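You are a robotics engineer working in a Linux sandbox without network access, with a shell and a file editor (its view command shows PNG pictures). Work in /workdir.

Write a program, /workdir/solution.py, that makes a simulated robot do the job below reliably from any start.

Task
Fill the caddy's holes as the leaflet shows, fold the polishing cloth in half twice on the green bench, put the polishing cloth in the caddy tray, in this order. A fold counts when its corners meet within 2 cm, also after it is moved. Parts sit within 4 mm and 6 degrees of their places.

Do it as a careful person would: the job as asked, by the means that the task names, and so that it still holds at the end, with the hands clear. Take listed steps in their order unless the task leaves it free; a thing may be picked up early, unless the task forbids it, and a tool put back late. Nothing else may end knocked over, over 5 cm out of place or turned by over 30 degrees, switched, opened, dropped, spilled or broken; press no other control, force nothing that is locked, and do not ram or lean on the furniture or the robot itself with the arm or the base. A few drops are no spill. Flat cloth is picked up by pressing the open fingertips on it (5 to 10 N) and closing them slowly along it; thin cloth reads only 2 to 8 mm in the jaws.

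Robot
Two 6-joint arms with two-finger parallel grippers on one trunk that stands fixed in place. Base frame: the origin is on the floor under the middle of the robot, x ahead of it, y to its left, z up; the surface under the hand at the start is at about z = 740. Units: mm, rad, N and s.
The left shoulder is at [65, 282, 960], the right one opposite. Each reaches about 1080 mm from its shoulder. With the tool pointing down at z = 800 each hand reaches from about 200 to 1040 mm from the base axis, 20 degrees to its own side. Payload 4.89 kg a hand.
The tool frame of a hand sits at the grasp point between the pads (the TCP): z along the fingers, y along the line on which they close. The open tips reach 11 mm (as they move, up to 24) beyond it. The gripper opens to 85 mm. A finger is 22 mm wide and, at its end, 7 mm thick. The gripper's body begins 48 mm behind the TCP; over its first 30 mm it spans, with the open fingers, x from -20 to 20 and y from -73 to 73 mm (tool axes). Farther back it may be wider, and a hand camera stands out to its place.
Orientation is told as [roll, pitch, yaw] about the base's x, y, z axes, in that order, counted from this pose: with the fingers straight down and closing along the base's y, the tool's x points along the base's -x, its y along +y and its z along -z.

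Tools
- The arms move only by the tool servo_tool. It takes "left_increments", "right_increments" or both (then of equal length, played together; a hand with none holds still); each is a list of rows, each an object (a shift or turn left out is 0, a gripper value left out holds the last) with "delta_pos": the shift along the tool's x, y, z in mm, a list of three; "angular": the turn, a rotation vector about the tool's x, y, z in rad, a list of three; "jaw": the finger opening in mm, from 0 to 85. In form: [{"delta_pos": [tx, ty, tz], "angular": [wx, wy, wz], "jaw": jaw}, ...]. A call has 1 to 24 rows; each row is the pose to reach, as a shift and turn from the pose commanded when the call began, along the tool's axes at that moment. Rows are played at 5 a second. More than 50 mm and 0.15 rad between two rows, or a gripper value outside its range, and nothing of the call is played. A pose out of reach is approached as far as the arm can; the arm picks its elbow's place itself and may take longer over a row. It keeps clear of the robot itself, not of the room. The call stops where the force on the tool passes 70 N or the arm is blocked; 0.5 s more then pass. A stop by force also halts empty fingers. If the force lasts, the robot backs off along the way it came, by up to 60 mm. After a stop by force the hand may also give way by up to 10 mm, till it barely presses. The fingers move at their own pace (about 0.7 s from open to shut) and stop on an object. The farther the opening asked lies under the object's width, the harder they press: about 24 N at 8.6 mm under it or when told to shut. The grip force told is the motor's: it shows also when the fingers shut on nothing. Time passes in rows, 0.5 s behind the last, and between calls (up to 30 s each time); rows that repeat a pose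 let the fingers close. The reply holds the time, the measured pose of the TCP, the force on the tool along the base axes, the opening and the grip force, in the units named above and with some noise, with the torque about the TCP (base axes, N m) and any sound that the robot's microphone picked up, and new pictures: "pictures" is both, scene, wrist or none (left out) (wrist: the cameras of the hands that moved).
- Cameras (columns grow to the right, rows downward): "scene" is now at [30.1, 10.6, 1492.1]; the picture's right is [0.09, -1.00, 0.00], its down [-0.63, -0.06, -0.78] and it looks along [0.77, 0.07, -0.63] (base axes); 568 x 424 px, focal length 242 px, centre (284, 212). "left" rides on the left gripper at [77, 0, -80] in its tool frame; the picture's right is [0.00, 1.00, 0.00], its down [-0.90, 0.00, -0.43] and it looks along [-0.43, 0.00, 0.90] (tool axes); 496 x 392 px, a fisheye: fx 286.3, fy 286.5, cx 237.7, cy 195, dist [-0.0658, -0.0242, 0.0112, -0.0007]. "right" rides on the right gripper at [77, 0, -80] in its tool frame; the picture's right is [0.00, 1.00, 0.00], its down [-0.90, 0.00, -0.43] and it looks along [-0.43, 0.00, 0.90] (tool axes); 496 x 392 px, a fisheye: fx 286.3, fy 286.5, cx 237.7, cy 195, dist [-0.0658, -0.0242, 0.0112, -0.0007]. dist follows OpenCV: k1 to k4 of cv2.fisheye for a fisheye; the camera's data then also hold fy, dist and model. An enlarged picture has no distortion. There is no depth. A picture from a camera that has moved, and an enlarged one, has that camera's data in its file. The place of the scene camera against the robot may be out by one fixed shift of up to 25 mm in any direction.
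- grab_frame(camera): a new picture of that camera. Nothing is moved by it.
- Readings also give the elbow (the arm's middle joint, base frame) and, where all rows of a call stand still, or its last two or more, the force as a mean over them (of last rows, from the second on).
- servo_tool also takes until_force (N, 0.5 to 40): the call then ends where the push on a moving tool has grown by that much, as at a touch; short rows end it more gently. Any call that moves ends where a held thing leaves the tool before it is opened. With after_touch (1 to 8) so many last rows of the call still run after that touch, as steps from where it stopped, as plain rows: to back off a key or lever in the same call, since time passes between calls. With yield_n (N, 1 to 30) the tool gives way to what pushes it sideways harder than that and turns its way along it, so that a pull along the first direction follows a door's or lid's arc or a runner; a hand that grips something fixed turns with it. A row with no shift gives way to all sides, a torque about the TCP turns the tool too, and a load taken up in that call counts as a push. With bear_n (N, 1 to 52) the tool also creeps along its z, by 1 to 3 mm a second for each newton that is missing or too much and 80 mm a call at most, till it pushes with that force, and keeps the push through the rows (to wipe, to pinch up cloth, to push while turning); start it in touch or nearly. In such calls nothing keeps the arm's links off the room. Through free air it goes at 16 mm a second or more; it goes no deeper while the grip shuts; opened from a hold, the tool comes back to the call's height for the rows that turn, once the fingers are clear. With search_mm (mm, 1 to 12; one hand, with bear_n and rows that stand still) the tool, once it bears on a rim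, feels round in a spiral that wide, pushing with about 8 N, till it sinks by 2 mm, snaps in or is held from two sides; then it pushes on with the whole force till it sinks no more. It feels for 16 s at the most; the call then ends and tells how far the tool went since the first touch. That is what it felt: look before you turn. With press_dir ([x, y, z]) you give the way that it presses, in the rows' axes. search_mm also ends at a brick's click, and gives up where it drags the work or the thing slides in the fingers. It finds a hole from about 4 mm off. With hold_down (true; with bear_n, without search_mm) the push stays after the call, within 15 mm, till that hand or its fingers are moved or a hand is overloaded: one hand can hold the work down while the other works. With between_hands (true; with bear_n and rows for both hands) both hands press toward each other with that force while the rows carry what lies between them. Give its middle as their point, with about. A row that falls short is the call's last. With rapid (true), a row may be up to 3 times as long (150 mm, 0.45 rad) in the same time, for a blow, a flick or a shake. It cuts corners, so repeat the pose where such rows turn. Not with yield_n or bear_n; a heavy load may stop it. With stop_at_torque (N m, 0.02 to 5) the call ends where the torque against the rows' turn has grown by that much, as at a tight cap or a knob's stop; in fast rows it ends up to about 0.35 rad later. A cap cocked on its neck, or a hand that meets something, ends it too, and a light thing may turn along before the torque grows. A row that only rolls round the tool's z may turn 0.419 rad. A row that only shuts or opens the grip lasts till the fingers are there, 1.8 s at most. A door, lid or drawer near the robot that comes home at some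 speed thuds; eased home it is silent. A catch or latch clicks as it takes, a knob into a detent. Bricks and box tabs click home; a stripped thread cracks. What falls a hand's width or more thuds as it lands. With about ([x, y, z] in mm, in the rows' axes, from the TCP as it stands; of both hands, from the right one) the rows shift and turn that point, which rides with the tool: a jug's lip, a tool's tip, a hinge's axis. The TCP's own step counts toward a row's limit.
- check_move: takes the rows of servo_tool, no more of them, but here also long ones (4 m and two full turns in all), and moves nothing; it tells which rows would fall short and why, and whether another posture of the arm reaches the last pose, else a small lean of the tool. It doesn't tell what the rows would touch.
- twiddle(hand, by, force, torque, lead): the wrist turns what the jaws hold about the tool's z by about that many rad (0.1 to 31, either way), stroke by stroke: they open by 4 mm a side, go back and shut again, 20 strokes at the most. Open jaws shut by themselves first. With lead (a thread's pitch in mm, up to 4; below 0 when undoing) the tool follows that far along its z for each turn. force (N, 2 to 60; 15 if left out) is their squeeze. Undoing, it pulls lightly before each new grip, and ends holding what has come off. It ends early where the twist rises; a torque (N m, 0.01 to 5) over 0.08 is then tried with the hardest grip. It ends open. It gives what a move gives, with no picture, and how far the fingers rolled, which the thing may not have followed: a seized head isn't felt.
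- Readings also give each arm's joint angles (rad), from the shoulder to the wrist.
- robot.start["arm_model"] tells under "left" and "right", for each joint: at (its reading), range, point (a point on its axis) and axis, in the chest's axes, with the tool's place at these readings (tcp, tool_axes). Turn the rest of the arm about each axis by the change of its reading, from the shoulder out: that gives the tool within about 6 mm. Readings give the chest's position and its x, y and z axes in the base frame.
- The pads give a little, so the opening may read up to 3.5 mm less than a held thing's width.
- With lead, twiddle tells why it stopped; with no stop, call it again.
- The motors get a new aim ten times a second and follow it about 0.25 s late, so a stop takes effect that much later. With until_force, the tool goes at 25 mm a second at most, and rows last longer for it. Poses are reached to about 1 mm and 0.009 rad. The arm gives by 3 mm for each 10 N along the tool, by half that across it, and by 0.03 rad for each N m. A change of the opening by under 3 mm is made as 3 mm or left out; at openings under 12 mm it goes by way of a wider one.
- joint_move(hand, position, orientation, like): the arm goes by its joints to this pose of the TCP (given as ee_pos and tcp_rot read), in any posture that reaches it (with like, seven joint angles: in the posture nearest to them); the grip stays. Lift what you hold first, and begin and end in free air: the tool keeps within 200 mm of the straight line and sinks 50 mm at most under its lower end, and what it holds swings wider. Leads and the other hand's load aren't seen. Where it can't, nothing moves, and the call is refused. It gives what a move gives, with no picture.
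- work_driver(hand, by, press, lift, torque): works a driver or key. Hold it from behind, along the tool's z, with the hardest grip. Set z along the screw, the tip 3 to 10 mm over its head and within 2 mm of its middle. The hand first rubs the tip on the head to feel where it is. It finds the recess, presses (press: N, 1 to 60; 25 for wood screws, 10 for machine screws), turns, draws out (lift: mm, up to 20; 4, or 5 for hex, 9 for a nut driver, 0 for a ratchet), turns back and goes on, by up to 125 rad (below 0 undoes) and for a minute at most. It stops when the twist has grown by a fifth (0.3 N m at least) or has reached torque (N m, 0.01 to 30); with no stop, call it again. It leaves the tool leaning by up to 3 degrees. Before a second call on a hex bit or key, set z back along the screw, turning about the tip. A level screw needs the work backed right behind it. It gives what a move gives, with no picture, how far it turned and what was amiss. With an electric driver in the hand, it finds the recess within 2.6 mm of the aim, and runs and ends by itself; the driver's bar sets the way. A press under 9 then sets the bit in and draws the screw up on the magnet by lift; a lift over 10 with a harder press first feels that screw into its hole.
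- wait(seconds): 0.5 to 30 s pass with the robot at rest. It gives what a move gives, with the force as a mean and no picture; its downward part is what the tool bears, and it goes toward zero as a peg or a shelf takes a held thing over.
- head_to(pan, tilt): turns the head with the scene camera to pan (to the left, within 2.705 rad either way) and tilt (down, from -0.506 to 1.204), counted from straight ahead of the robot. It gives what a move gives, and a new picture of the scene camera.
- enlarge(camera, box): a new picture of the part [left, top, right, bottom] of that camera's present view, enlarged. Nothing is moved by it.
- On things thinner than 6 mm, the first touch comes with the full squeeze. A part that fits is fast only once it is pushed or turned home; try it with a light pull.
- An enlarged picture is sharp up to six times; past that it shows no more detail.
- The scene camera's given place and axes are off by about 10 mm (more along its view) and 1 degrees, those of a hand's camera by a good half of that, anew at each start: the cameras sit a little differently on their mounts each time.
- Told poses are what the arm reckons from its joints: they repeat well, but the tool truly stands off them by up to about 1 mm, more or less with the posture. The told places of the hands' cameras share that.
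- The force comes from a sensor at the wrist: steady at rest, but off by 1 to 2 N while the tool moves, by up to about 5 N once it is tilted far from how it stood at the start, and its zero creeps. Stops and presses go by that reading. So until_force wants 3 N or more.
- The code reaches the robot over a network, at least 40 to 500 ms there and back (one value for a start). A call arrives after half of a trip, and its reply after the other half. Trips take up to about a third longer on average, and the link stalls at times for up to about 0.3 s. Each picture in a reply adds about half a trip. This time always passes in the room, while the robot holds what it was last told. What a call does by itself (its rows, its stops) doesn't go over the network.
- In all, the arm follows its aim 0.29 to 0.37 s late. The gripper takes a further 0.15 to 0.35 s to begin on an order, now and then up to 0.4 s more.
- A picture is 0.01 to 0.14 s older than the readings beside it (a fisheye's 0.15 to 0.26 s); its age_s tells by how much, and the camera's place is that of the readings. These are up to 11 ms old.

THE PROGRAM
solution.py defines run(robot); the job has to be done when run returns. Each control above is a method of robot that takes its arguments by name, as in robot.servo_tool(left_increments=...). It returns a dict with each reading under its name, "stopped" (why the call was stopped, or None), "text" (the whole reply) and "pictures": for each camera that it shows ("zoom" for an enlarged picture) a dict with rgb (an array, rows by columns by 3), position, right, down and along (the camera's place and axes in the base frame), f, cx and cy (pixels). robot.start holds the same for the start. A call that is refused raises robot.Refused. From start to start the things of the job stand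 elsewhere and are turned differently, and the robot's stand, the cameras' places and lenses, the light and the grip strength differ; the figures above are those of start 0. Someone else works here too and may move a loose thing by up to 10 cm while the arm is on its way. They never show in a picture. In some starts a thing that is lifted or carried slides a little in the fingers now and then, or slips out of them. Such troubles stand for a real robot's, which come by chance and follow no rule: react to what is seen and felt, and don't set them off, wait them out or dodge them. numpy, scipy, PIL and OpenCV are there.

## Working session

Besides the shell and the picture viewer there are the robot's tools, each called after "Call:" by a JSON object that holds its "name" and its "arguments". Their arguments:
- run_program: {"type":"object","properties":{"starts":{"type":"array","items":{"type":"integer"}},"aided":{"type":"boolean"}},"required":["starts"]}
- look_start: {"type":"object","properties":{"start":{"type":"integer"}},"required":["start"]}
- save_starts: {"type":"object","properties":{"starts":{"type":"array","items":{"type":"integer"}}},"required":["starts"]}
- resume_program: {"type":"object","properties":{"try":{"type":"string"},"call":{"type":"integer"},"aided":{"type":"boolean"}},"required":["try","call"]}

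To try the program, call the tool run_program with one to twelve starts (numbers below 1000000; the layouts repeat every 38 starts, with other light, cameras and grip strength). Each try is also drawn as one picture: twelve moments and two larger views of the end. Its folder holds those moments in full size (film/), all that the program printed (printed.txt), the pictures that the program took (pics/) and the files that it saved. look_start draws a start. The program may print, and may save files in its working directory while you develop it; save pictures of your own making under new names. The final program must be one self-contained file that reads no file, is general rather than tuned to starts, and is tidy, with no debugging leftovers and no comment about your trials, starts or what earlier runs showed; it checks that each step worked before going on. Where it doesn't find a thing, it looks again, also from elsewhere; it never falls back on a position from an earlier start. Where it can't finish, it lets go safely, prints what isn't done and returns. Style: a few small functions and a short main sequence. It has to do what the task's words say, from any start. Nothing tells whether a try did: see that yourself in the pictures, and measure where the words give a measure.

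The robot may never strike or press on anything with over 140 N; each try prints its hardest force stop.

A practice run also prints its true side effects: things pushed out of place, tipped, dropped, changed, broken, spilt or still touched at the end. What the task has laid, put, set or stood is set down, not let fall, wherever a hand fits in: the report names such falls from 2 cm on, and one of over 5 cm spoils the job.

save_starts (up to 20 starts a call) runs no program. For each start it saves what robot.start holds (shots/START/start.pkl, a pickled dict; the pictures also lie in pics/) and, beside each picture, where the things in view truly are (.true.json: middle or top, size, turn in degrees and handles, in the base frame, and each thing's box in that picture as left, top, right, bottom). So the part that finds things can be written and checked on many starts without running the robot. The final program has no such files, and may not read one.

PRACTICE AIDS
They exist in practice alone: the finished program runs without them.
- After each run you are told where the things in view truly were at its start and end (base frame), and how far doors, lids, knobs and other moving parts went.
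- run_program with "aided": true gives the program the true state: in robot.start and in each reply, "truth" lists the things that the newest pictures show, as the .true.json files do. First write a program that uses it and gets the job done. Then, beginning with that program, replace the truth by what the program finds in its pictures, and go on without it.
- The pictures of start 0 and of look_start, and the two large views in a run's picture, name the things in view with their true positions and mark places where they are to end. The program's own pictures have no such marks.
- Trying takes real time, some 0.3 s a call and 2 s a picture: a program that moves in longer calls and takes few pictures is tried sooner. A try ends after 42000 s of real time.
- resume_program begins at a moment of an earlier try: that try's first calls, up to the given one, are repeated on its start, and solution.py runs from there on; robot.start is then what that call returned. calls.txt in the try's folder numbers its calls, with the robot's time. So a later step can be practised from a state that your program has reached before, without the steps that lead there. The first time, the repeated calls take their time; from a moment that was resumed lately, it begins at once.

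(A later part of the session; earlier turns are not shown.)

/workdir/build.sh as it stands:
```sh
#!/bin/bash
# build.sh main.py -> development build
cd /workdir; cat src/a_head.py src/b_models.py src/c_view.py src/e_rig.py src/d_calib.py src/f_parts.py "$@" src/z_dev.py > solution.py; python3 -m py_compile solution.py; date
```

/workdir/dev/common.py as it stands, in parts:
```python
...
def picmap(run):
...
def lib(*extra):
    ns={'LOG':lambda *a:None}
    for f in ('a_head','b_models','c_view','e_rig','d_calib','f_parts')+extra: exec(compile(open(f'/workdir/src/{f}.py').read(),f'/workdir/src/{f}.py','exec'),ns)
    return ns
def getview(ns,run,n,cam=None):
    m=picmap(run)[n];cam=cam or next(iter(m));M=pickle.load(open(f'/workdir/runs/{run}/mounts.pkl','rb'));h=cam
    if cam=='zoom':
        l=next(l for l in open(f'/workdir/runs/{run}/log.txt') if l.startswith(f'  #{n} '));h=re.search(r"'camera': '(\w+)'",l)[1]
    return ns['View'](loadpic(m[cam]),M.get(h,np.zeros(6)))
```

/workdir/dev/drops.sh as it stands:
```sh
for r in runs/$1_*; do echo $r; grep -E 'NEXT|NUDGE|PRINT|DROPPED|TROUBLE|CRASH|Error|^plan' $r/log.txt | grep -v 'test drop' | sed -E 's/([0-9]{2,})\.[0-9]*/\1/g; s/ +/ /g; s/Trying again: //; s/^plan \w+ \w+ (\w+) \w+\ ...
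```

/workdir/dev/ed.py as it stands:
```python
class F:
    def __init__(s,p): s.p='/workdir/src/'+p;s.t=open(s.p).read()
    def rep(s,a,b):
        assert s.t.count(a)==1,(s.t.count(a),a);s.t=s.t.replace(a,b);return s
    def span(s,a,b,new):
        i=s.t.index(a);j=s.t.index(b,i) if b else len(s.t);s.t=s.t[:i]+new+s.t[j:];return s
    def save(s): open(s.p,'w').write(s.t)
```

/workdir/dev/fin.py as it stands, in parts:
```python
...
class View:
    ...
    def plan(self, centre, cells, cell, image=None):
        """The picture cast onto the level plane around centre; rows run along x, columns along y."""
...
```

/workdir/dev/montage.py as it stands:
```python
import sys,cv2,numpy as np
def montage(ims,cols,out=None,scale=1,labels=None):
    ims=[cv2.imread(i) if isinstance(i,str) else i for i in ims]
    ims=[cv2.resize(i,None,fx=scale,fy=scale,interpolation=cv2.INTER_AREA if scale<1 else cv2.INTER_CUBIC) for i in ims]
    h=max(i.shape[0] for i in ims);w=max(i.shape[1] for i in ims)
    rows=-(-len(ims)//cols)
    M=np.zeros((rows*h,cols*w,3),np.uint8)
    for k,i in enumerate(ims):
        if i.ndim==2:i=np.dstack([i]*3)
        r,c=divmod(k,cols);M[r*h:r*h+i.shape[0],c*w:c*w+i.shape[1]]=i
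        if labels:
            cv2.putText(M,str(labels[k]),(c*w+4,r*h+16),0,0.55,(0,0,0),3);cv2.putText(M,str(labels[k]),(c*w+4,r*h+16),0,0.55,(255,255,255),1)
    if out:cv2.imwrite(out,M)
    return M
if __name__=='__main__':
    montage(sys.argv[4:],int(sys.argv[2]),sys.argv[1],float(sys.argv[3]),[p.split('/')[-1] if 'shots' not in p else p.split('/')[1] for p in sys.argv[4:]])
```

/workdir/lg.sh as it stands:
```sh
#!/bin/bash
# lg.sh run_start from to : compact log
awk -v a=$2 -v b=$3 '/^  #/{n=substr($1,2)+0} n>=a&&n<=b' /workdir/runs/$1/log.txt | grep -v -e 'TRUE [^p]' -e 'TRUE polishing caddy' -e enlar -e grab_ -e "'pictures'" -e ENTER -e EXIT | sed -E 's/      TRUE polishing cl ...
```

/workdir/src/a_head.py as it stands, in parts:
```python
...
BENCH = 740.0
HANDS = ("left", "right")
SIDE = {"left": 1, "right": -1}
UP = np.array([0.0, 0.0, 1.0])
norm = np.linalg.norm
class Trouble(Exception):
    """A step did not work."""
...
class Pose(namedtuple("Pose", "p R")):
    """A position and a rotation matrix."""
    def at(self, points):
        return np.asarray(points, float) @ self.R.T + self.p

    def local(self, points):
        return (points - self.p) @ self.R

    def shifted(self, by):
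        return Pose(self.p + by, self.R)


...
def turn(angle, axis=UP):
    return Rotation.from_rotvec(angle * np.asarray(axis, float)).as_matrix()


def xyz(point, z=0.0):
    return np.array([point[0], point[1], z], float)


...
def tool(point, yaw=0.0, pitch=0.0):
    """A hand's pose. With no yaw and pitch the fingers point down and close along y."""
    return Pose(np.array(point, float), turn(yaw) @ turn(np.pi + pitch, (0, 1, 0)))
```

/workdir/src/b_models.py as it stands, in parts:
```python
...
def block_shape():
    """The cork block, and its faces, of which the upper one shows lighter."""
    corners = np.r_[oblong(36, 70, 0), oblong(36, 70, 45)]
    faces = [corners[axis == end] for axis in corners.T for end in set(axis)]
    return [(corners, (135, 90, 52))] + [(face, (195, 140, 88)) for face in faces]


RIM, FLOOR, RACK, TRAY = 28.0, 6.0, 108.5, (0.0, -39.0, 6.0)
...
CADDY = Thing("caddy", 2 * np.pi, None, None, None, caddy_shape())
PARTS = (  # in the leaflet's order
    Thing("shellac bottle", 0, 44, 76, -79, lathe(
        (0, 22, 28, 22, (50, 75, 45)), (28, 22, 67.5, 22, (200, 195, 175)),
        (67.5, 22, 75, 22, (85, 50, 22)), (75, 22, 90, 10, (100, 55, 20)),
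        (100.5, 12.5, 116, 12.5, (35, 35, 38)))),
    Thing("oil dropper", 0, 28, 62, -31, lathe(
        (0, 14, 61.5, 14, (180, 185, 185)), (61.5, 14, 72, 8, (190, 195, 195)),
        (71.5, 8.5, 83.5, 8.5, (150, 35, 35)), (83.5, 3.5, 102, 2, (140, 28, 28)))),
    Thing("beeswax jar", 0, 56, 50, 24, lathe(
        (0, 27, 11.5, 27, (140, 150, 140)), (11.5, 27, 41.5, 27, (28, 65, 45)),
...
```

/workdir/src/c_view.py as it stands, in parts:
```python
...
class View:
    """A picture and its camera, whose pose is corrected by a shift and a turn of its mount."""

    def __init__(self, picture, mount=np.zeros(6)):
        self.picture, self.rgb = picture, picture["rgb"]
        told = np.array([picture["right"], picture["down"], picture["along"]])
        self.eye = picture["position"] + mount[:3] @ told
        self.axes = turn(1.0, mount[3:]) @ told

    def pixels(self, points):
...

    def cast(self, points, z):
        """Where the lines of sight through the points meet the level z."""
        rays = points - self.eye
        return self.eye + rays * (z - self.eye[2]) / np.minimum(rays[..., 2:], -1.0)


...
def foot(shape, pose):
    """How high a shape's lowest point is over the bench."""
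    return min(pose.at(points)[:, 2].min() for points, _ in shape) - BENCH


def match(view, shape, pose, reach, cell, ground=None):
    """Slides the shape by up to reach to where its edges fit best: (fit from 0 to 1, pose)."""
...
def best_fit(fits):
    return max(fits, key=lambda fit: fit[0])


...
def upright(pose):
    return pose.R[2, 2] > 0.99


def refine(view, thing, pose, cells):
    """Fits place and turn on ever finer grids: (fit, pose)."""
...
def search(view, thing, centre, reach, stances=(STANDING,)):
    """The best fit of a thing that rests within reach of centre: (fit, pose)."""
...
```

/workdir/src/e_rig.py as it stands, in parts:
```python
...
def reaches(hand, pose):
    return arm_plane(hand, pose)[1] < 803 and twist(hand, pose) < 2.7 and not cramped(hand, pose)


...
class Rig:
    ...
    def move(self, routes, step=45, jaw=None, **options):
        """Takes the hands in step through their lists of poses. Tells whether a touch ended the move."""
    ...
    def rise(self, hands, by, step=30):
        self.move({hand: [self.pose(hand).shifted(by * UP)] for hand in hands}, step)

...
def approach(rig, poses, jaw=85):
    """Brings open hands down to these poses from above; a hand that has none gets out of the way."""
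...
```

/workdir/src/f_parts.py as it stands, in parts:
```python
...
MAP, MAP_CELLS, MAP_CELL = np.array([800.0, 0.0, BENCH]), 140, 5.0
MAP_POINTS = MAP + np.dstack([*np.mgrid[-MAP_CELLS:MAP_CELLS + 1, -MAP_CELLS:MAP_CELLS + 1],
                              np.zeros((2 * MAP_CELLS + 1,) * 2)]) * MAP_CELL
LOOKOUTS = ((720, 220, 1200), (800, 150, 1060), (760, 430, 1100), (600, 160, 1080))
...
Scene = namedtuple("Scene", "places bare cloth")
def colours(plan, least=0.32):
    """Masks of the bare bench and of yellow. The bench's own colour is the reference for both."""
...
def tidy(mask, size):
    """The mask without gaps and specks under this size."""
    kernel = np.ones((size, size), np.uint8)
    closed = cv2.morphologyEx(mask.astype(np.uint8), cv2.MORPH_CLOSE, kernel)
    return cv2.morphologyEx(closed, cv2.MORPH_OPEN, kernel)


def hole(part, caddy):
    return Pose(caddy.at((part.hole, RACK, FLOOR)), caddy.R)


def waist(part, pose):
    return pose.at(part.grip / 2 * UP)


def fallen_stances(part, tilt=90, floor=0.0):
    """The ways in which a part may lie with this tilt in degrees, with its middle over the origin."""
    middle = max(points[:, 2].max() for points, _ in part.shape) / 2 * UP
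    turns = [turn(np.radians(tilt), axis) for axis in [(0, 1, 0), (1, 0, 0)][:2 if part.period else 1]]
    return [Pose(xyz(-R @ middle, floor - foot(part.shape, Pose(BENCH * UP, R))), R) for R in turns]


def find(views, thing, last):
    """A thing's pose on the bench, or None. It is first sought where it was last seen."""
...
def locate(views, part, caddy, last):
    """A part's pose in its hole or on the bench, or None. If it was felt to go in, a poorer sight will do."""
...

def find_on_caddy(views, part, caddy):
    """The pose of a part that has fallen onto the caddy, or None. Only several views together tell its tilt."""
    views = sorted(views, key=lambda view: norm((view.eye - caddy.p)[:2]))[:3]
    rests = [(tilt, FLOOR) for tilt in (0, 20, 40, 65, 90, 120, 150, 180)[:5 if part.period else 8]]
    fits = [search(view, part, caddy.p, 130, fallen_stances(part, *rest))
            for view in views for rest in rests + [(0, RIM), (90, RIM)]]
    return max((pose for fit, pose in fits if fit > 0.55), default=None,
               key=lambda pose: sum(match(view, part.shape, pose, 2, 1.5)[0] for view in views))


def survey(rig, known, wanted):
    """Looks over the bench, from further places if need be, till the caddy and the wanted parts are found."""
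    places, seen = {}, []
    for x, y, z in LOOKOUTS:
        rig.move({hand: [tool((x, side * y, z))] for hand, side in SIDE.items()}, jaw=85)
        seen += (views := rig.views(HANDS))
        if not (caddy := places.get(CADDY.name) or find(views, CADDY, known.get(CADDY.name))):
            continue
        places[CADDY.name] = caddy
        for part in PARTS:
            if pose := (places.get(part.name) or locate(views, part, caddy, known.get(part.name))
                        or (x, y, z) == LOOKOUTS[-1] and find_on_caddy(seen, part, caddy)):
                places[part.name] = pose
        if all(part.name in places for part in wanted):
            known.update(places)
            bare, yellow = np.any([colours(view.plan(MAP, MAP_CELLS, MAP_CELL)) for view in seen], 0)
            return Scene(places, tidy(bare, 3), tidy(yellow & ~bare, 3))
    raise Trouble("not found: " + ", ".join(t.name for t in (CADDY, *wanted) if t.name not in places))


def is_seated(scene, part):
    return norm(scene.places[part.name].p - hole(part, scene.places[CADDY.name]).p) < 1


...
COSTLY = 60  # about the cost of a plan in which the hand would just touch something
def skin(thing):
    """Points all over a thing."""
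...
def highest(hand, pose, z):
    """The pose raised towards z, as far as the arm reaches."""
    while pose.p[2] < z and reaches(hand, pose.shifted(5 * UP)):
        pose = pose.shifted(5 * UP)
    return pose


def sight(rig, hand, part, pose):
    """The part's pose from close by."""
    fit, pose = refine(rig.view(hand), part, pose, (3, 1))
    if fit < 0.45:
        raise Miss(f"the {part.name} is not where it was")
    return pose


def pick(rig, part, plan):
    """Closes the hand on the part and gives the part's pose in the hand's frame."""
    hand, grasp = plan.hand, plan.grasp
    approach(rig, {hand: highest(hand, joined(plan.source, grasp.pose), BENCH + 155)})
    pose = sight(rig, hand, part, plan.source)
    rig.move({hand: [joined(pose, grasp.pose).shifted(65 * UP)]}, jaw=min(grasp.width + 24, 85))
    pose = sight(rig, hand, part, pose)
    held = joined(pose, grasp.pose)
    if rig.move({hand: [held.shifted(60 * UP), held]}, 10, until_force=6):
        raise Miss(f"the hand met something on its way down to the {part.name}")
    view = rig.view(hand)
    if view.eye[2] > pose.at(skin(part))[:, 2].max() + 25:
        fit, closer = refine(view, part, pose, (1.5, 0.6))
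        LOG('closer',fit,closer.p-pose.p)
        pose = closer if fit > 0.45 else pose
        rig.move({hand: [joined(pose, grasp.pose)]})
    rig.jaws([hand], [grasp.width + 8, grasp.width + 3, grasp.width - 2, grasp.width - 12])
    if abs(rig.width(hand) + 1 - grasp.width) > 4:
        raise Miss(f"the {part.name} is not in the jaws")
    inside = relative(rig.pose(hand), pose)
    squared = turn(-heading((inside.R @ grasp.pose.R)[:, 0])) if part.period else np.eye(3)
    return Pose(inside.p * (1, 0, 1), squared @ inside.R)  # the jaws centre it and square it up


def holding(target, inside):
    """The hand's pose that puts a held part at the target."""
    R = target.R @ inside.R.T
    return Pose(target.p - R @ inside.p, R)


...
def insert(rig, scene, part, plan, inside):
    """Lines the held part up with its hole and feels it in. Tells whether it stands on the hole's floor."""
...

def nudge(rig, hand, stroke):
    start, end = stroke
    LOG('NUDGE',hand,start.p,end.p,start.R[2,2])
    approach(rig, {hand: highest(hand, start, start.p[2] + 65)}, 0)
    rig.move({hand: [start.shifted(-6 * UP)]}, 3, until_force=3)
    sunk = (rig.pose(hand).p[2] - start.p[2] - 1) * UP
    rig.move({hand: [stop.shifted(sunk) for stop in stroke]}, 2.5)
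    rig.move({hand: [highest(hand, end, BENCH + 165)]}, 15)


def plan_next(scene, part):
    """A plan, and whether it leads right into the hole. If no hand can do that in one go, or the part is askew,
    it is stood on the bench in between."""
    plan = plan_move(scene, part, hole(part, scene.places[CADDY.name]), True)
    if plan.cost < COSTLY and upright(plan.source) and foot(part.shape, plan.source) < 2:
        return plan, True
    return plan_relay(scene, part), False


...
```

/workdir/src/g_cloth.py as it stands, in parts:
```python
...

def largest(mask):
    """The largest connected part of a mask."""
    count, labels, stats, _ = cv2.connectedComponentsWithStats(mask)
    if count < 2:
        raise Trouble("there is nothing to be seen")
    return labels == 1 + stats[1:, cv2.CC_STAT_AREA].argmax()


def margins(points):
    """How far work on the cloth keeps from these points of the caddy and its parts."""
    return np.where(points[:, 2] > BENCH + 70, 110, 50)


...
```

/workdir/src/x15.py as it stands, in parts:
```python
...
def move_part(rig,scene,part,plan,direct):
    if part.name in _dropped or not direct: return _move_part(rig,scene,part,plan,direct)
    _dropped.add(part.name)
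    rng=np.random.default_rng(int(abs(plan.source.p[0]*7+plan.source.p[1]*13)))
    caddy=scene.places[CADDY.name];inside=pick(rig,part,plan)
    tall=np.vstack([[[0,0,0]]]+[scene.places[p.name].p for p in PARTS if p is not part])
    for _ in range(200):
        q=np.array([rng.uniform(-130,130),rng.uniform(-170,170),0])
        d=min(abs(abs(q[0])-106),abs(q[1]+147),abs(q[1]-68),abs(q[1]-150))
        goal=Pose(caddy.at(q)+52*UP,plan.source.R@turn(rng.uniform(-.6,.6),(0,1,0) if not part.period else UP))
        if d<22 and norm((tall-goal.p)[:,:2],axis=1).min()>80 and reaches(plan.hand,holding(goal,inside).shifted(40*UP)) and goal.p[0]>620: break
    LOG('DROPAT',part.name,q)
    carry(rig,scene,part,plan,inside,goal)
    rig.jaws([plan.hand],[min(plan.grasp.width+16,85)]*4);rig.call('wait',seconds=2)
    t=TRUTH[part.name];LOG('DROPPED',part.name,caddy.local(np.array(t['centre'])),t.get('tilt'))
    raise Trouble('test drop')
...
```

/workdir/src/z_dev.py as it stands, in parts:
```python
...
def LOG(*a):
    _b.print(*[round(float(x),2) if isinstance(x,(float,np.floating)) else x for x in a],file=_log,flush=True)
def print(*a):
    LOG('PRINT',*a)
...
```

View /workdir/view/a.png

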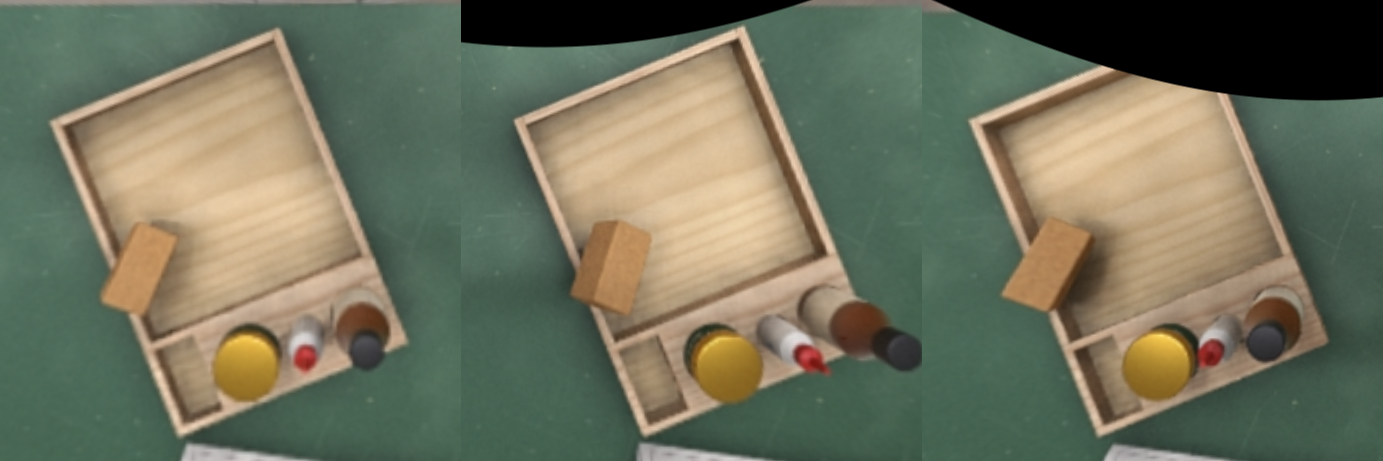

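```bash
cd /workdir; python3 - <<'E'
import sys;sys.path.insert(0,'dev')
from ed import F
F('c_view.py').rep('''        self.picture, self.rgb = picture, picture["rgb"]
''','''        self.picture, self.rgb, self.mount = picture, picture["rgb"], mount
''').rep('''    def cast(self''','''    def without(self, things):
        """The view with these things, each given by its points, painted out."""
        mask = np.zeros(self.rgb.shape[:2], np.uint8)
        for points in things:
            cv2.fillConvexPoly(mask, cv2.convexHull(self.pixels(points).astype(np.int32)), 1)
        rgb = cv2.inpaint(self.rgb, cv2.dilate(mask, None, iterations=3), 3, cv2.INPAINT_TELEA)
        return View({**self.picture, "rgb": rgb}, self.mount)

    def cast(self''').save()
F('f_parts.py').span('def find_on_caddy(','def survey(','''def find_on_caddy(views, part, places):
    """The pose of a part that has fallen onto the caddy, or None. Only several views together tell its tilt."""
    centre = places[CADDY.name].p
    others = [places[other.name].at(skin(other)) for other in PARTS if other.name in places]
    views = [view.without(others) for view in sorted(views, key=lambda view: norm((view.eye - centre)[:2]))[:3]]
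    rests = [(tilt, FLOOR) for tilt in (0, 20, 40, 65, 90, 120, 150, 180)[:5 if part.period else 8]]
    poses = [search(view, part, centre, 130, fallen_stances(part, *rest))[1]
             for view in views for rest in rests + [(0, RIM), (90, RIM)]]
    fit, pose = best_fit((np.mean([match(view, part.shape, pose, 2, 1.5)[0] for view in views]), pose)
                         for pose in poses)
    LOG('ONCADDY',fit)
    return pose if fit > 0.4 else None


''').rep('find_on_caddy(seen, part, caddy)','find_on_caddy(seen, part, places)').span('def nudge(','def plan_next(','''def nudge(rig, hand, stroke):
    start, end = stroke
    LOG('NUDGE',hand,start.p,end.p,start.R[2,2])
    approach(rig, {hand: highest(hand, start, start.p[2] + 65)}, 0)
    rig.move({hand: [start.shifted(-6 * UP)]}, 3, until_force=3)
    rig.rise([hand], -1)
    rig.move({hand: [end.shifted((rig.pose(hand).p - start.p) * UP)]}, 2.5, until_force=3)
    rig.move({hand: [highest(hand, rig.pose(hand), BENCH + 165)]}, 15)


''').save()
E
cd dev; cat > t_tilt.py <<'E'
from common import *
ns=lib('g_cloth');ns['LOG']=lambda *a:print('   ',*a,end=' ');globals().update(ns)
from multiprocessing import Pool
def case(a):
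    run,name,phantom=a
    T=open(f'/workdir/runs/{run}/log.txt').read()
    pre,L=T.split('DROPPED '+name);line=L.split('\n')[0];L=L.split('NEXT')[0]
    ns_=[int(x) for x in re.findall(r"#(\d+) .*'pictures'",L)]
    if len(ns_)<4: return
    views=[getview(ns,run,n,c) for n in ns_ for c in ('left','right')]
    m=re.findall(r'TRUE polishing caddy \[(.*?)\] (\S+)',pre)[-1]
    caddy=Pose(xyz(eval(m[0]),740),turn(np.radians(float(m[1]))))
    k=[p.name for p in PARTS].index(name);part=PARTS[k]
    places={CADDY.name:caddy,**{p.name:hole(p,caddy) for p in PARTS[:k]}}
    p=find_on_caddy(views,part,places)
    print(run,name,line,'->',p and (caddy.local(waist(part,p)).round(),np.degrees(np.arccos(min(1,p.R[2,2]))).round()),flush=True)
    if phantom and p:
        places[part.name]=p
        for q in PARTS[k+1:]:
            p=find_on_caddy(views,q,places);print('phantom',q.name,p and caddy.local(waist(q,p)).round(),flush=True)
if __name__=='__main__':
    cv2.setNumThreads(1)
    with Pool(2) as P: P.map(case,[('122_start6','cork block',0),('122_start6','oil dropper',1),('122_start5','cork block',0),('122_start13','shellac bottle',1),('122_start6','beeswax jar',1)],1)
E
timeout 570 python3 t_tilt.py
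```

```text
    ONCADDY 0.8298723697662354 122_start6 oil dropper  [24.1 26.9 20. ] 90 -> (array([44., 28., 20.]), np.float64(90.0))
    ONCADDY 0.44763466715812683 122_start6 cork block  [79.8 -3.8 43. ] 25 -> (array([77., -5., 46.]), np.float64(90.0))
    ONCADDY 0.2787324587504069 phantom beeswax jar None
    ONCADDY 0.8711166183153788 122_start5 cork block  [-46.8  11.8  24. ] 90 -> (array([-47.,  12.,  24.]), np.float64(90.0))
    ONCADDY 0.3486807346343994 phantom cork block None
    ONCADDY 0.6672981977462769 122_start13 shellac bottle  [13.3 -0.9 28. ] 90 -> (array([35., -1., 28.]), np.float64(90.0))
    ONCADDY 0.6808788180351257 122_start6 beeswax jar  [-45.9 -78.9  34. ] 89 -> (array([-45., -79.,  34.]), np.float64(90.0))
    ONCADDY 0.27645089228947956 phantom oil dropper None
    ONCADDY 0.34776172041893005 phantom cork block None
    ONCADDY 0.2981037845214208 phantom beeswax jar None
    ONCADDY 0.38807572921117145 phantom cork block None
```

```bash
cd /workdir; sed -i 's/return pose if fit > 0.4 else None/return pose if fit > 0.38 else None/' src/f_parts.py; python3 - <<'E'
s=open('src/x15.py').read()
i=s.index('    for _ in range(200)');j=s.index("    LOG('DROPAT")
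s=s[:i]+'''    heap=MAP_POINTS[largest(scene.cloth)]
    for _ in range(200):
        q=heap[rng.integers(len(heap))]
        goal=Pose(q+52*UP,plan.source.R@turn(rng.uniform(-.6,.6),(0,1,0) if not part.period else UP))
        if reaches(plan.hand,holding(goal,inside).shifted(40*UP)) and goal.p[0]>630: break
'''+s[j:]
s=s.replace("caddy.local(np.array(t['centre']))","t['centre']")
open('src/x16.py','w').write(s)
E
./build.sh src/g_cloth.py src/x_base.py src/x16.py
```

```text
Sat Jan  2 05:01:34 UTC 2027
```

Call:
{"name": "run_program", "arguments": {"starts": [20,22,28,32], "aided": true}}

```text
start 20: the program ran to its end; ended at 522 s after 202 calls; force stops 0; side effects: none; picture: runs/123_start20/film.png
truly, at the start (base frame, mm): polishing caddy middle [799.0, -206.0, 754.0], turned 52.0 degrees; shellac bottle middle [908.0, 217.0, 798.0], turned -162.0 degrees; oil dropper middle [1005.0, 275.0, 791.0], turned 15.0 degrees; beeswax jar middle [920.0, 126.0, 767.0], turned -31.0 degrees; cork block middle [813.0, 424.0, 762.0], turned 0.0 degrees; polishing cloth middle [670.0, 174.0, 755.0], its own corners [[632.0, 269.0, 741.0], [715.0, 208.0, 742.0], [642.0, 58.0, 741.0], [657.0, 91.0, 755.0]], 22% lying open; green bench top [928.0, -20.0, 740.0], turned -90.0 degrees; caddy tray top [830.0, -230.0, 746.0], turned 52.0 degrees
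truly, at the end (base frame, mm): polishing caddy middle [799.0, -207.0, 754.0], turned 52.0 degrees; shellac bottle middle [665.0, -204.0, 804.0], turned -122.0 degrees; oil dropper middle [694.0, -165.0, 797.0], turned -41.0 degrees; beeswax jar middle [728.0, -121.0, 773.0], turned -5.0 degrees; cork block middle [639.0, 209.0, 773.0], turned -7.0 degrees; polishing cloth middle [668.0, 176.0, 750.0], its own corners [[630.0, 289.0, 741.0], [718.0, 207.0, 742.0], [642.0, 58.0, 741.0], [647.0, 90.0, 757.0]], 25% lying open; green bench top [928.0, -20.0, 740.0], turned -90.0 degrees; caddy tray top [830.0, -231.0, 746.0], turned 52.0 degrees
real 534

start 22: the program ran to its end; ended at 1361 s after 376 calls; force stops 0; side effects: none; picture: runs/123_start22/film.png
truly, at the start (base frame, mm): polishing caddy middle [786.0, -357.0, 754.0], turned -43.0 degrees; shellac bottle middle [729.0, -122.0, 798.0], turned -142.0 degrees; oil dropper middle [790.0, 190.0, 791.0], turned -135.0 degrees; beeswax jar middle [923.0, -101.0, 767.0], turned -3.0 degrees; cork block middle [732.0, 317.0, 762.0], turned -10.0 degrees; polishing cloth middle [617.0, 166.0, 757.0], its own corners [[575.0, 263.0, 741.0], [660.0, 207.0, 741.0], [585.0, 37.0, 741.0], [644.0, 93.0, 757.0]], 21% lying open; green bench top [878.0, -20.0, 740.0], turned -90.0 degrees; caddy tray top [759.0, -385.0, 746.0], turned -43.0 degrees
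truly, at the end (base frame, mm): polishing caddy middle [783.0, -358.0, 754.0], turned -43.0 degrees; shellac bottle middle [802.0, -225.0, 804.0], turned -159.0 degrees; oil dropper middle [835.0, -258.0, 797.0], turned -40.0 degrees; beeswax jar middle [877.0, -299.0, 781.0], turned -44.0 degrees; cork block middle [658.0, 206.0, 770.0], turned -53.0 degrees; polishing cloth middle [613.0, 169.0, 751.0], its own corners [[576.0, 285.0, 741.0], [653.0, 214.0, 741.0], [585.0, 34.0, 741.0], [641.0, 89.0, 748.0]], 23% lying open; green bench top [878.0, -20.0, 740.0], turned -90.0 degrees; caddy tray top [757.0, -386.0, 746.0], turned -43.0 degrees
real 1701

start 28: the program ran to its end; ended at 366 s after 142 calls; force stops 0; side effects: none; picture: runs/123_start28/film.png
truly, at the start (base frame, mm): polishing caddy middle [749.0, -250.0, 754.0], turned 160.0 degrees; shellac bottle middle [992.0, 289.0, 798.0], turned 69.0 degrees; oil dropper middle [831.0, -11.0, 791.0], turned -168.0 degrees; beeswax jar middle [763.0, 64.0, 767.0], turned -139.0 degrees; cork block middle [862.0, 278.0, 762.0], turned 11.0 degrees; polishing cloth middle [627.0, 310.0, 756.0], its own corners [[590.0, 394.0, 741.0], [680.0, 345.0, 743.0], [610.0, 181.0, 741.0], [623.0, 216.0, 741.0]], 23% lying open; green bench top [878.0, 30.0, 740.0], turned -90.0 degrees; caddy tray top [762.0, -213.0, 746.0], turned 160.0 degrees
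truly, at the end (base frame, mm): polishing caddy middle [748.0, -250.0, 754.0], turned 160.0 degrees; shellac bottle middle [784.0, -378.0, 804.0], turned 40.0 degrees; oil dropper middle [665.0, 94.0, 755.0], turned -90.0 degrees; beeswax jar middle [763.0, 64.0, 767.0], turned -139.0 degrees; cork block middle [862.0, 278.0, 762.0], turned 11.0 degrees; polishing cloth middle [671.0, 150.0, 750.0], its own corners [[584.0, 267.0, 741.0], [719.0, 212.0, 741.0], [727.0, 75.0, 744.0], [685.0, 41.0, 741.0]], 32% lying open; green bench top [878.0, 30.0, 740.0], turned -90.0 degrees; caddy tray top [762.0, -213.0, 746.0], turned 160.0 degrees
real 468

start 32: the program ran to its end; ended at 453 s after 164 calls; force stops 0; side effects: none; picture: runs/123_start32/film.png
truly, at the start (base frame, mm): polishing caddy middle [764.0, -376.0, 754.0], turned 92.0 degrees; shellac bottle middle [788.0, -126.0, 798.0], turned 42.0 degrees; oil dropper middle [899.0, 169.0, 791.0], turned 74.0 degrees; beeswax jar middle [874.0, -70.0, 767.0], turned 85.0 degrees; cork block middle [834.0, 13.0, 762.0], turned -71.0 degrees; polishing cloth middle [617.0, 187.0, 758.0], its own corners [[579.0, 275.0, 741.0], [668.0, 205.0, 741.0], [605.0, 74.0, 741.0], [589.0, 105.0, 767.0]], 20% lying open; green bench top [878.0, -20.0, 740.0], turned -90.0 degrees; caddy tray top [803.0, -375.0, 746.0], turned 92.0 degrees
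truly, at the end (base frame, mm): polishing caddy middle [764.0, -376.0, 754.0], turned 92.0 degrees; shellac bottle middle [658.0, -460.0, 804.0], turned -4.0 degrees; oil dropper middle [647.0, 133.0, 756.0], turned 171.0 degrees; beeswax jar middle [874.0, -70.0, 767.0], turned 85.0 degrees; cork block middle [834.0, 13.0, 762.0], turned -71.0 degrees; polishing cloth middle [650.0, 93.0, 754.0], its own corners [[695.0, 182.0, 741.0], [709.0, 125.0, 743.0], [652.0, -20.0, 741.0], [565.0, 112.0, 741.0]], 25% lying open; green bench top [878.0, -20.0, 740.0], turned -90.0 degrees; caddy tray top [803.0, -375.0, 746.0], turned 92.0 degrees
real 750
```

```bash
cd /workdir; bash dev/drops.sh 123; grep ONCADDY runs/123*/log.txt
```

```text
runs/123_start20

NEXT shellac bottle 0.01 [906 217 778 ] 0.0
DROPPED shellac bottle [767, 249, 762] 91
NEXT shellac bottle 25 [745 243 762 ] 90  plan False left 23
PRINT stopped in row 4 (left hand): the held thing left the tool; the commanded pose is now the meas
NEXT shellac bottle 25 [746 242 762 ] 90  plan False left 23
NEXT shellac bottle 0.0 [779 55 778 ] 0.0  plan True left 0.0
NEXT oil dropper 11 [1005 274 771 ] 0.0
DROPPED oil dropper [737, 295, 754] 91
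NEXT oil dropper 17 [720 284 754 ] 90  plan False left 17
NEXT oil dropper 0.44 [779 54 771 ] 0.0  plan True right 0.0
NEXT beeswax jar 5.69 [920 124 765 ] 0.0
PRINT the beeswax jar is not in the jaws
NEXT beeswax jar 4.51 [870 155 765 ] 0.0  plan True left 0.0
PRINT stopped in row 6 (left hand): the held thing left the tool; the commanded pose is now the meas
NEXT beeswax jar 4.5 [862 123 765 ] 0.0  plan True left 0.0
NEXT cork block 9.68 [812 423 761] 0.0
DROPPED cork block [639, 209, 773] 7
TROUBLE not found: cork block
runs/123_start22

NEXT shellac bottle 0.01 [ 729 -122 778 ] 0.0
DROPPED shellac bottle [729, 67, 762] 90
NEXT shellac bottle 23 [709 72 762 ] 90  plan False left 23
NEXT shellac bottle 0.02 [701 -58 778 ] 0.0  plan True right 0.0
NEXT oil dropper 14 [791 189 771 ] 0.0
DROPPED oil dropper [815, 243, 754] 90
NEXT oil dropper 21 [808 261 754 ] 90  plan False left 19
NEXT oil dropper 0.58 [702 -58 771 ] 0.0  plan True right 0.0
NEXT beeswax jar 7.13 [ 924 -102 765 ] 0.0
DROPPED beeswax jar [651, 181, 771] 10
NEXT beeswax jar 3.86 [653 180 765 ] 0.0  plan True right 0.0
NEXT beeswax jar 3.9 [650 174 765 ] 0.0  plan True right 0.0
NEXT cork block 0.3 [732 316 761] 0.0  plan False left 0.0
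NEXT cork block 11 [701 -59 761] 0.0
DROPPED cork block [658, 206, 770] 22
NEXT cork block 22 [ 909 -329 774 ] 40  plan False right 19
PRINT the cork block is not where it was
NEXT cork block 22 [ 909 -329 774 ] 40  plan False right 19
PRINT the cork block is not where it was
NEXT cork block 22 [ 909 -329 774 ] 40
NUDGE right [ 945 -269 802 ] [ 917 -316 802 ] -1.0
NEXT cork block 22 [ 909 -329 774 ] 40  plan False right 19
PRINT the cork block is not where it was
NEXT cork block 23 [ 899 -339 774 ] 40  plan False right 17
PRINT the cork block is not where it was
NEXT cork block 22 [ 909 -329 774 ] 40
NUDGE right [ 946 -270 802 ] [ 917 -317 802 ] -1.0
TROUBLE not found: cork block
runs/123_start28

NEXT shellac bottle 2.5 [989 288 778 ] 0.0  plan False left 2.5
NEXT shellac bottle 0.0 [666 91 778 ] 0.0
DROPPED shellac bottle [654, 189, 799] 2
NEXT shellac bottle 0.03 [657 185 778 ] 0.0  plan True right 0.0
PRINT stopped in row 4 (right hand): the held thing left the tool; the commanded pose is now the mea
NEXT shellac bottle 0.03 [655 190 778 ] 0.0  plan True right 0.0
PRINT stopped in row 4 (right hand): the held thing left the tool; the commanded pose is now the mea
NEXT shellac bottle 0.03 [655 192 778 ] 0.0  plan True right 0.0
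NEXT oil dropper 0.01 [831 -9.7 771 ] 0.0
DROPPED oil dropper [595, 293, 756] 89
NEXT oil dropper 50 [614 293 754 ] 90  plan False left 38
TROUBLE not found: oil dropper
runs/123_start32

NEXT shellac bottle 0.02 [ 787 -126 778 ] 0.0
DROPPED shellac bottle [654, 168, 799] 3
NEXT shellac bottle 0.03 [655 168 778 ] 0.0  plan True right 0.0
NEXT oil dropper 0.04 [900 168 771 ] 0.0  plan False left 0.0
NEXT oil dropper 2.24 [699 -57 771 ] 0.0
DROPPED oil dropper [602, 236, 767] 80
NEXT oil dropper 56 [618 234 754 ] 90  plan False left 43
NEXT oil dropper 46 [720 -49 754 ] 90  plan False right 38
NEXT oil dropper 48 [631 114 754 ] 90  plan False right 38
NEXT oil dropper 49 [ 677 -121 754 ] 90  plan False right 38
TROUBLE not found: oil dropper
runs/123_start20/log.txt:ONCADDY 0.36
runs/123_start22/log.txt:ONCADDY 0.4
runs/123_start22/log.txt:ONCADDY 0.41
runs/123_start22/log.txt:ONCADDY 0.41
runs/123_start22/log.txt:ONCADDY 0.39
runs/123_start22/log.txt:ONCADDY 0.38
runs/123_start22/log.txt:ONCADDY 0.4
runs/123_start22/log.txt:ONCADDY 0.38
runs/123_start28/log.txt:ONCADDY 0.25
runs/123_start32/log.txt:ONCADDY 0.25
```

```bash
cd /workdir/dev; grep -E 'TRUE beeswax' ../runs/123_start22/log.txt | tail -8; cat > t_on.py <<'E'
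from common import *
ns=lib('g_cloth');globals().update(ns)
ims=[]
for run,c in (('123_start20',(639,209)),('123_start22',(658,206)),('123_start28',(665,94)),('123_start32',(647,133))):
    N=sorted(picmap(run))[-4:]
    views=[getview(ns,run,n,k) for n in N for k in ('left','right')]
    near=sorted(views,key=lambda v:norm(v.eye[:2]-c))[:2]
    ims.append(np.vstack([v.plan(xyz(c,760),170,0.9)[::-1,::-1,::-1] for v in near]))
cv2.imwrite('../view/a.png',np.hstack(ims))
E
python3 t_on.py; ../lg.sh 123_start28 95 142 | grep -v TRUE | cut -c1-130 | head -50
```

```text
      TRUE beeswax jar [876.0, -297.0, 790.0] -44.0 11
      TRUE beeswax jar [875.0, -298.0, 810.0] -44.0 11
      TRUE beeswax jar [877.0, -297.0, 807.0] -44.0 11
      TRUE beeswax jar [877.0, -298.0, 807.0] -44.0 11
      TRUE beeswax jar [877.0, -299.0, 789.0] -44.0 11
      TRUE beeswax jar [877.0, -299.0, 782.0] -44.0 11
      TRUE beeswax jar [877.0, -299.0, 782.0] -44.0 10
      TRUE beeswax jar [877.0, -299.0, 781.0] -44.0 10
  #95 R2 [785 -378 856] a-6 w43 
  #96 R2 [787 -378 852] a-5 w43 
  #97 R6 [787 -378 850] a-5 w43 
  #98 R17 [787 -378 842] a-5 F[0.3 -0.3 -0.7] w43 {'until_force': 4} stopped in row 7 (right hand): touch
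depth [ 0.2  0.3 20]
  #99 R14 [787 -378 822] a-5 F[-0.9 0.5 3.1] w43 {'bear_n': 6}
searched [0.2 0.7 0.6]
  #100 R2 [787 -378 823] a-5 w56 
  #101 R4 [786 -378 906] a-5 w55 
  #102 L8 [719 221 1199] a0 w85 R8 [720 -219 1199] a0 w85 
NEXT oil dropper 0.01 [831  -9.7 771. ] 0.0
  #104 L11 [540 520 1119] a0 w85 R11 [831 -9.8 896] a15 w85 
  #106 R1 [831 -10 867] a15 w52 
  #108 R8 [832 -9.6 802] a15 F[0.3 0.3 1.5] w52 {'until_force': 6}
  #110 R4 [832 -9.6 802] a15 w27 
DROPAT oil dropper [665. 295. 740.]
  #111 R4 [832 -9.0 872] a15 w27 
  #112 R12 [640 288 848] [  0 -24  15] w27 
  #113 R4 [640 288 848] [  0 -25  15] w44 
   T 591,394,741 | 680,349,743 | 611,181,742 | 581,199,741
  #114 wait t=280/266 {'seconds': 2}
DROPPED oil dropper [595,293,756] 89
PRINT Trying again: test drop
  #115 L2 [540 520 1119] a0 w85 
  #116 L1 [540 520 1119] a0 w85 
  #117 R2 [640 288 848] [  0 -25  15] w59 
  #118 R3 [640 288 908] [  0 -25  15] w59 
  #119 L14 [719 220 1200] a0 w85 R14 [721 -219 1200] a0 w85 
NEXT oil dropper 50 [614 293 754. ] 90
plan oil dropper False 50 left 38 [645 295 754. ] [716. 100. 754.]
  #121 L10 [608 292 898] [ 0 30  3] w85 R10 [538 -519 1119] a0 w85 
  #123 L2 [608 293 833] [ 0 30  3] w52 
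  #125 L8 [609 292 768] [ 0 30  3] F[-1.7 0.2 0.9] w52 {'until_force': 6}
   T 591,395,741 | 679,349,744 | 611,181,742 | 581,198,741
closer 0.66 [ 0.4 -0.2  0. ]
  #127 L1 [608 291 769] [ 0 30  5] w52 
   T 591,395,741 | 679,349,745 | 611,180,742 | 581,198,741
  #128 L4 [608 291 769] [ 0 30  4] w28 
   T 589,395,741 | 673,352,746 | 612,178,744 | 581,193,741
  #129 L5 [608 291 825] [ 0 30  5] w28  stopped in row 4 (left hand): the held thing left the tool; the commanded pose is now the 
   T 588,396,741 | 674,352,745 | 621,182,743 | 581,188,741
  #130 L2 [608 291 848] [ 0 30  5] w28 
   T 585,396,741 | 670,346,744 | 630,194,743 | 580,189,741
  #131 L8 [678 99 783] [ 0 30  0] w28 
   T 594,266,741 | 717,208,741 | 729,75,745 | 687,43,741
  #132 L13 [678 100 768] [ 0 30  0] F[-1.9 0.5 2.0] w28 {'until_force': 4} stopped in row 11 (left hand): touch
   T 588,265,741 | 718,209,741 | 728,75,744 | 685,42,741
  #133 L2 [678 100 768] [ 0 30  0] w40 
   T 584,267,741 | 719,212,741 | 727,75,743 | 683,42,741
  #134 L6 [677 101 909] [ 0 30  0] w40 
```

View /workdir/view/a.png

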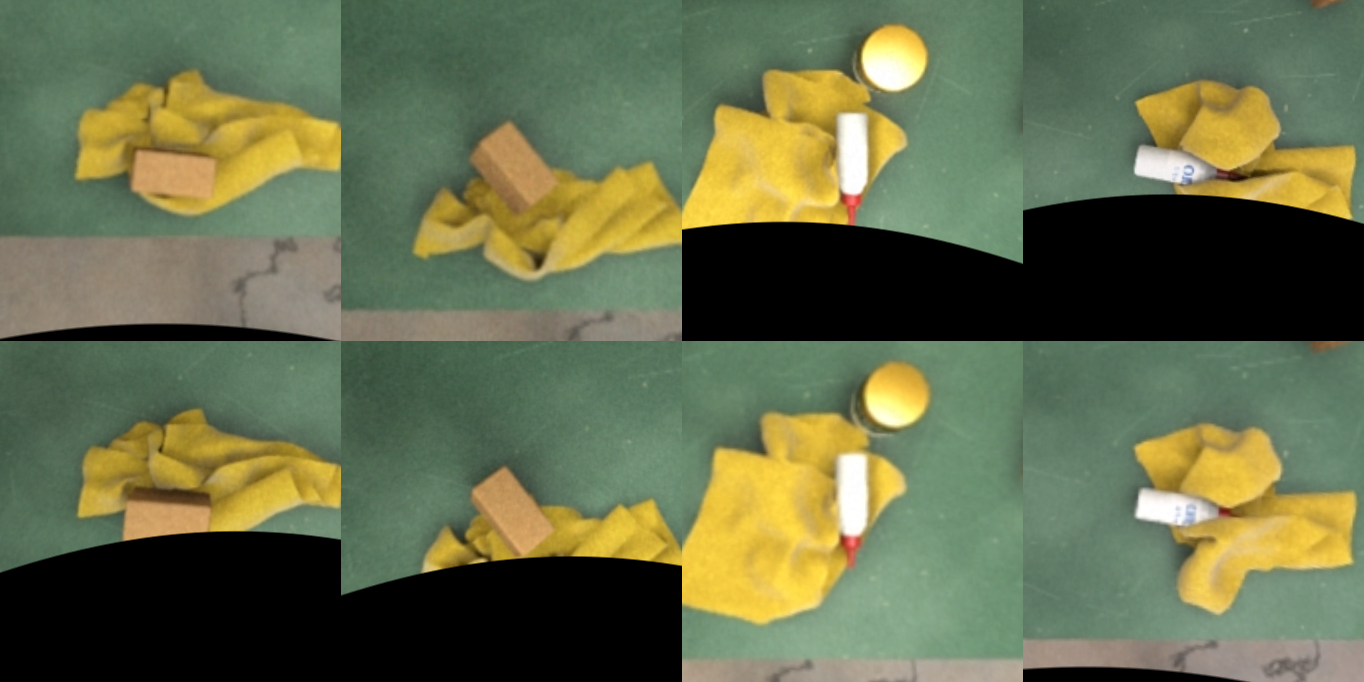

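```bash
cd /workdir; cp src/f_parts.py old/f_parts_v6.py; python3 - <<'E'
import sys;sys.path.insert(0,'dev')
from ed import F
F('c_view.py').rep('''    def __init__(self, picture, mount=np.zeros(6)):
        self.picture, self.rgb, self.mount = picture, picture["rgb"], mount
''','''    def __init__(self, picture, mount=np.zeros(6)):
        self.picture, self.rgb, self.mount = picture, picture["rgb"], mount
''').span('    def without(','    def cast(','''    def showing(self, rgb):
        return View({**self.picture, "rgb": rgb}, self.mount)

''').save()
g=F('g_cloth.py')
i=g.t.index('def largest(');j=g.t.index('def margins(')
largest=g.t[i:j];g.t=g.t[:i]+g.t[j:];g.save()
F('f_parts.py').rep('def hole(',largest+'''def without(view, things):
    """The view with these things, each given by its points, painted out."""
    mask = np.zeros(view.rgb.shape[:2], np.uint8)
    for points in things:
        cv2.fillConvexPoly(mask, cv2.convexHull(view.pixels(points).astype(np.int32)), 1)
    return view.showing(cv2.inpaint(view.rgb, cv2.dilate(mask, None, iterations=3), 3, cv2.INPAINT_TELEA))


def bared(view):
    """The view with the cloth painted over in the bench's colour."""
    bare, yellow = colours(view.rgb, 0.65)
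    rgb = view.rgb.copy()
    rgb[cv2.dilate(tidy(yellow, 3), None) > 0] = np.median(view.rgb[bare], 0)
    return view.showing(rgb)


def hole(''').span('def find_on_caddy(','def is_seated(','''def fit_fallen(views, part, centre, rests):
    """The best fit of a part that rests near centre at one of these tilts and heights: (fit, pose).
    Only several views together tell its tilt."""
    views = sorted(views, key=lambda view: norm((view.eye - centre)[:2] + (100, 0)))[:3]
    poses = [search(view, part, centre, 130, fallen_stances(part, *rest))[1] for view in views for rest in rests]
    return best_fit((np.mean([match(view, part.shape, pose, 4, 1.5)[0] for view in views]), pose) for pose in poses)


def find_fallen(views, part, scene):
    """The pose of a part that has fallen onto the caddy or the cloth, or None."""
    others = [scene.places[other.name].at(skin(other)) for other in PARTS if other.name in scene.places]
    views = [without(view, others) for view in views]
    tilts = (0, 20, 40, 65, 90, 120, 150, 180)[:5 if part.period else 8]
    fits = [fit_fallen(views, part, scene.places[CADDY.name].p, [(0, RIM), (90, RIM), *((t, FLOOR) for t in tilts)])]
    fits += [fit_fallen(sights, part, MAP_POINTS[largest(scene.cloth)].mean(0), [(t, 0) for t in tilts[:5]])
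             for sights in (views, map(bared, views))]
    LOG('FALLEN',*[f for f,p in fits])
    fit, pose = best_fit(fits)
    return pose if fit > 0.42 else None


def survey(rig, known, wanted):
    """Looks over the bench, from further places if need be, till the caddy and the wanted parts are found."""
    places, seen = {}, []
    for x, y, z in LOOKOUTS:
        rig.move({hand: [tool((x, side * y, z))] for hand, side in SIDE.items()}, jaw=85)
        seen += (views := rig.views(HANDS))
        if not (caddy := places.get(CADDY.name) or find(views, CADDY, known.get(CADDY.name))):
            continue
        places[CADDY.name] = caddy
        bare, yellow = np.any([colours(view.plan(MAP, MAP_CELLS, MAP_CELL)) for view in seen], 0)
        scene = Scene(places, tidy(bare, 3), tidy(yellow & ~bare, 3))
        for part in wanted or PARTS:
            if pose := places.get(part.name) or locate(views, part, caddy, known.get(part.name)):
                places[part.name] = pose
        for part in wanted if (x, y, z) == LOOKOUTS[-1] else ():
            if pose := places.get(part.name) or find_fallen(seen, part, scene):
                places[part.name] = pose
        if all(part.name in places for part in wanted):
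            known.update(places)
            return scene
    raise Trouble("not found: " + ", ".join(t.name for t in (CADDY, *wanted) if t.name not in places))


def on_cloth(scene, part):
    away = norm((MAP_POINTS - waist(part, scene.places[part.name]))[..., :2], axis=2)
    return largest(scene.cloth)[(away > 30) & (away < 45)].mean() > 0.2


''').rep('for part in wanted or PARTS:','for part in PARTS:').rep('''    fit, pose = refine(rig.view(hand), part, pose, (3, 1))
    if fit < 0.45:''','''    view = rig.view(hand)
    fit, pose = best_fit(refine(each, part, pose, (3, 1)) for each in (view, bared(view)))
    if fit < 0.45:''').rep('''upright(plan.source) and foot(part.shape, plan.source) < 2:''','''upright(plan.source) and foot(part.shape, plan.source) < 2 and not on_cloth(scene, part):''').save()
E
cd dev; cat > t_tilt.py <<'E'
from common import *
ns=lib('g_cloth');OUT=[];ns['LOG']=lambda *a:OUT.append([round(float(x),2) for x in a[1:]]);globals().update(ns)
from multiprocessing import Pool
import time
def case(a):
    run,name,phantom=a
    T=open(f'/workdir/runs/{run}/log.txt').read()
    if run.startswith('123') and run!='123_start22':
        pre=T;ns_=sorted(picmap(run))[-4:];line=re.findall('TRUE '+name+'(.*)',T)[-1]
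    else:
        pre,L=T.split('DROPPED '+name);line=re.findall('TRUE '+name+'(.*)',pre)[-1];L=L.split('NEXT')[0]
        ns_=[int(x) for x in re.findall(r"#(\d+) .*'pictures'",L)]
    views=[getview(ns,run,n,c) for n in ns_ for c in ('left','right')]
    m=re.findall(r'TRUE polishing caddy \[(.*?)\] (\S+)',pre)[-1]
    caddy=Pose(xyz(eval(m[0]),740),turn(np.radians(float(m[1]))))
    k=[p.name for p in PARTS].index(name);part=PARTS[k]
    places={CADDY.name:caddy,**{p.name:hole(p,caddy) for p in PARTS[:k]}}
    for q in PARTS[k+1:]: places[q.name]=Pose(xyz(eval(re.findall('TRUE '+q.name+r' \[(.*?)\]',pre)[-1]),740),np.eye(3))
    bare, yellow = np.any([colours(view.plan(MAP, MAP_CELLS, MAP_CELL)) for view in views], 0)
    scene = Scene(places, tidy(bare, 3), tidy(yellow & ~bare, 3))
    t=time.time();p=find_fallen(views,part,scene)
    if p: places[name]=p
    print(run,name,line,OUT[-1],'->',p and (waist(part,p).round(),np.degrees(np.arccos(min(1,p.R[2,2]))).round(),on_cloth(scene,part)),round(time.time()-t),flush=True)
if __name__=='__main__':
    cv2.setNumThreads(1)
    with Pool(2) as P: P.map(case,[('123_start20','cork block',0),('123_start22','cork block',0),('123_start28','oil dropper',0),('123_start32','oil dropper',0),('122_start6','cork block',0),('122_start6','beeswax jar',1)],1)
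E
timeout 570 python3 t_tilt.py
```

```text
123_start22 cork block  [658.0, 206.0, 770.0] -53.0 22 [0.42, 0.55, 0.81] -> (array([659., 206., 766.]), np.float64(20.0), np.True_) 112
123_start20 cork block  [639.0, 209.0, 773.0] -7.0 7 [0.42, 0.54, 0.7] -> (array([635., 207., 762.]), np.float64(0.0), np.True_) 113
123_start28 oil dropper  [665.0, 94.0, 755.0] -90.0 90 [0.26, 0.56, 0.77] -> (array([685.,  93., 754.]), np.float64(90.0), np.True_) 77
123_start32 oil dropper  [647.0, 133.0, 756.0] 171.0 88 [0.26, 0.43, 0.57] -> (array([650., 152., 754.]), np.float64(90.0), np.True_) 79
122_start6 beeswax jar  [646.0, -291.0, 774.0] 18.0 89 [0.68, 0.41, 0.31] -> (array([ 646., -291.,  774.]), np.float64(90.0), np.False_) 68
122_start6 cork block  [763.0, -379.0, 783.0] -117.0 25 [0.47, 0.49, 0.41] -> (array([624.,  72., 766.]), np.float64(20.0), np.True_) 108
```

```bash
cd /workdir; python3 - <<'E'
import sys;sys.path.insert(0,'dev')
from ed import F
F('f_parts.py').span('    fits = [fit_fallen(views, part, scene','def survey(','''    fits = [fit_fallen(views, part, scene.places[CADDY.name].p, [(0, RIM), (90, RIM), *((t, FLOOR) for t in tilts)]),
            fit_fallen(views if part.name == "beeswax jar" else map(bared, views),  # its lid is as yellow as the cloth
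                       part, MAP_POINTS[largest(scene.cloth)].mean(0), [(t, 0) for t in tilts[:5]])]
    LOG('FALLEN',*[f for f,p in fits])
    fit, pose = best_fit(fits)
    return pose if fit > 0.43 else None


''').rep('''    if plan.cost < COSTLY and upright(plan.source) and foot(part.shape, plan.source) < 2 and not on_cloth(scene, part):''','''    if plan.cost < COSTLY and upright(plan.source) and foot(part.shape, plan.source) < 2 and not on_cloth(scene, part):''').save()
E
sed -i 's/NEXT|NUDGE/NEXT|FALLEN|NUDGE/' dev/drops.sh
./build.sh src/g_cloth.py src/x_base.py src/x16.py
```

```text
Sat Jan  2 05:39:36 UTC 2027
```

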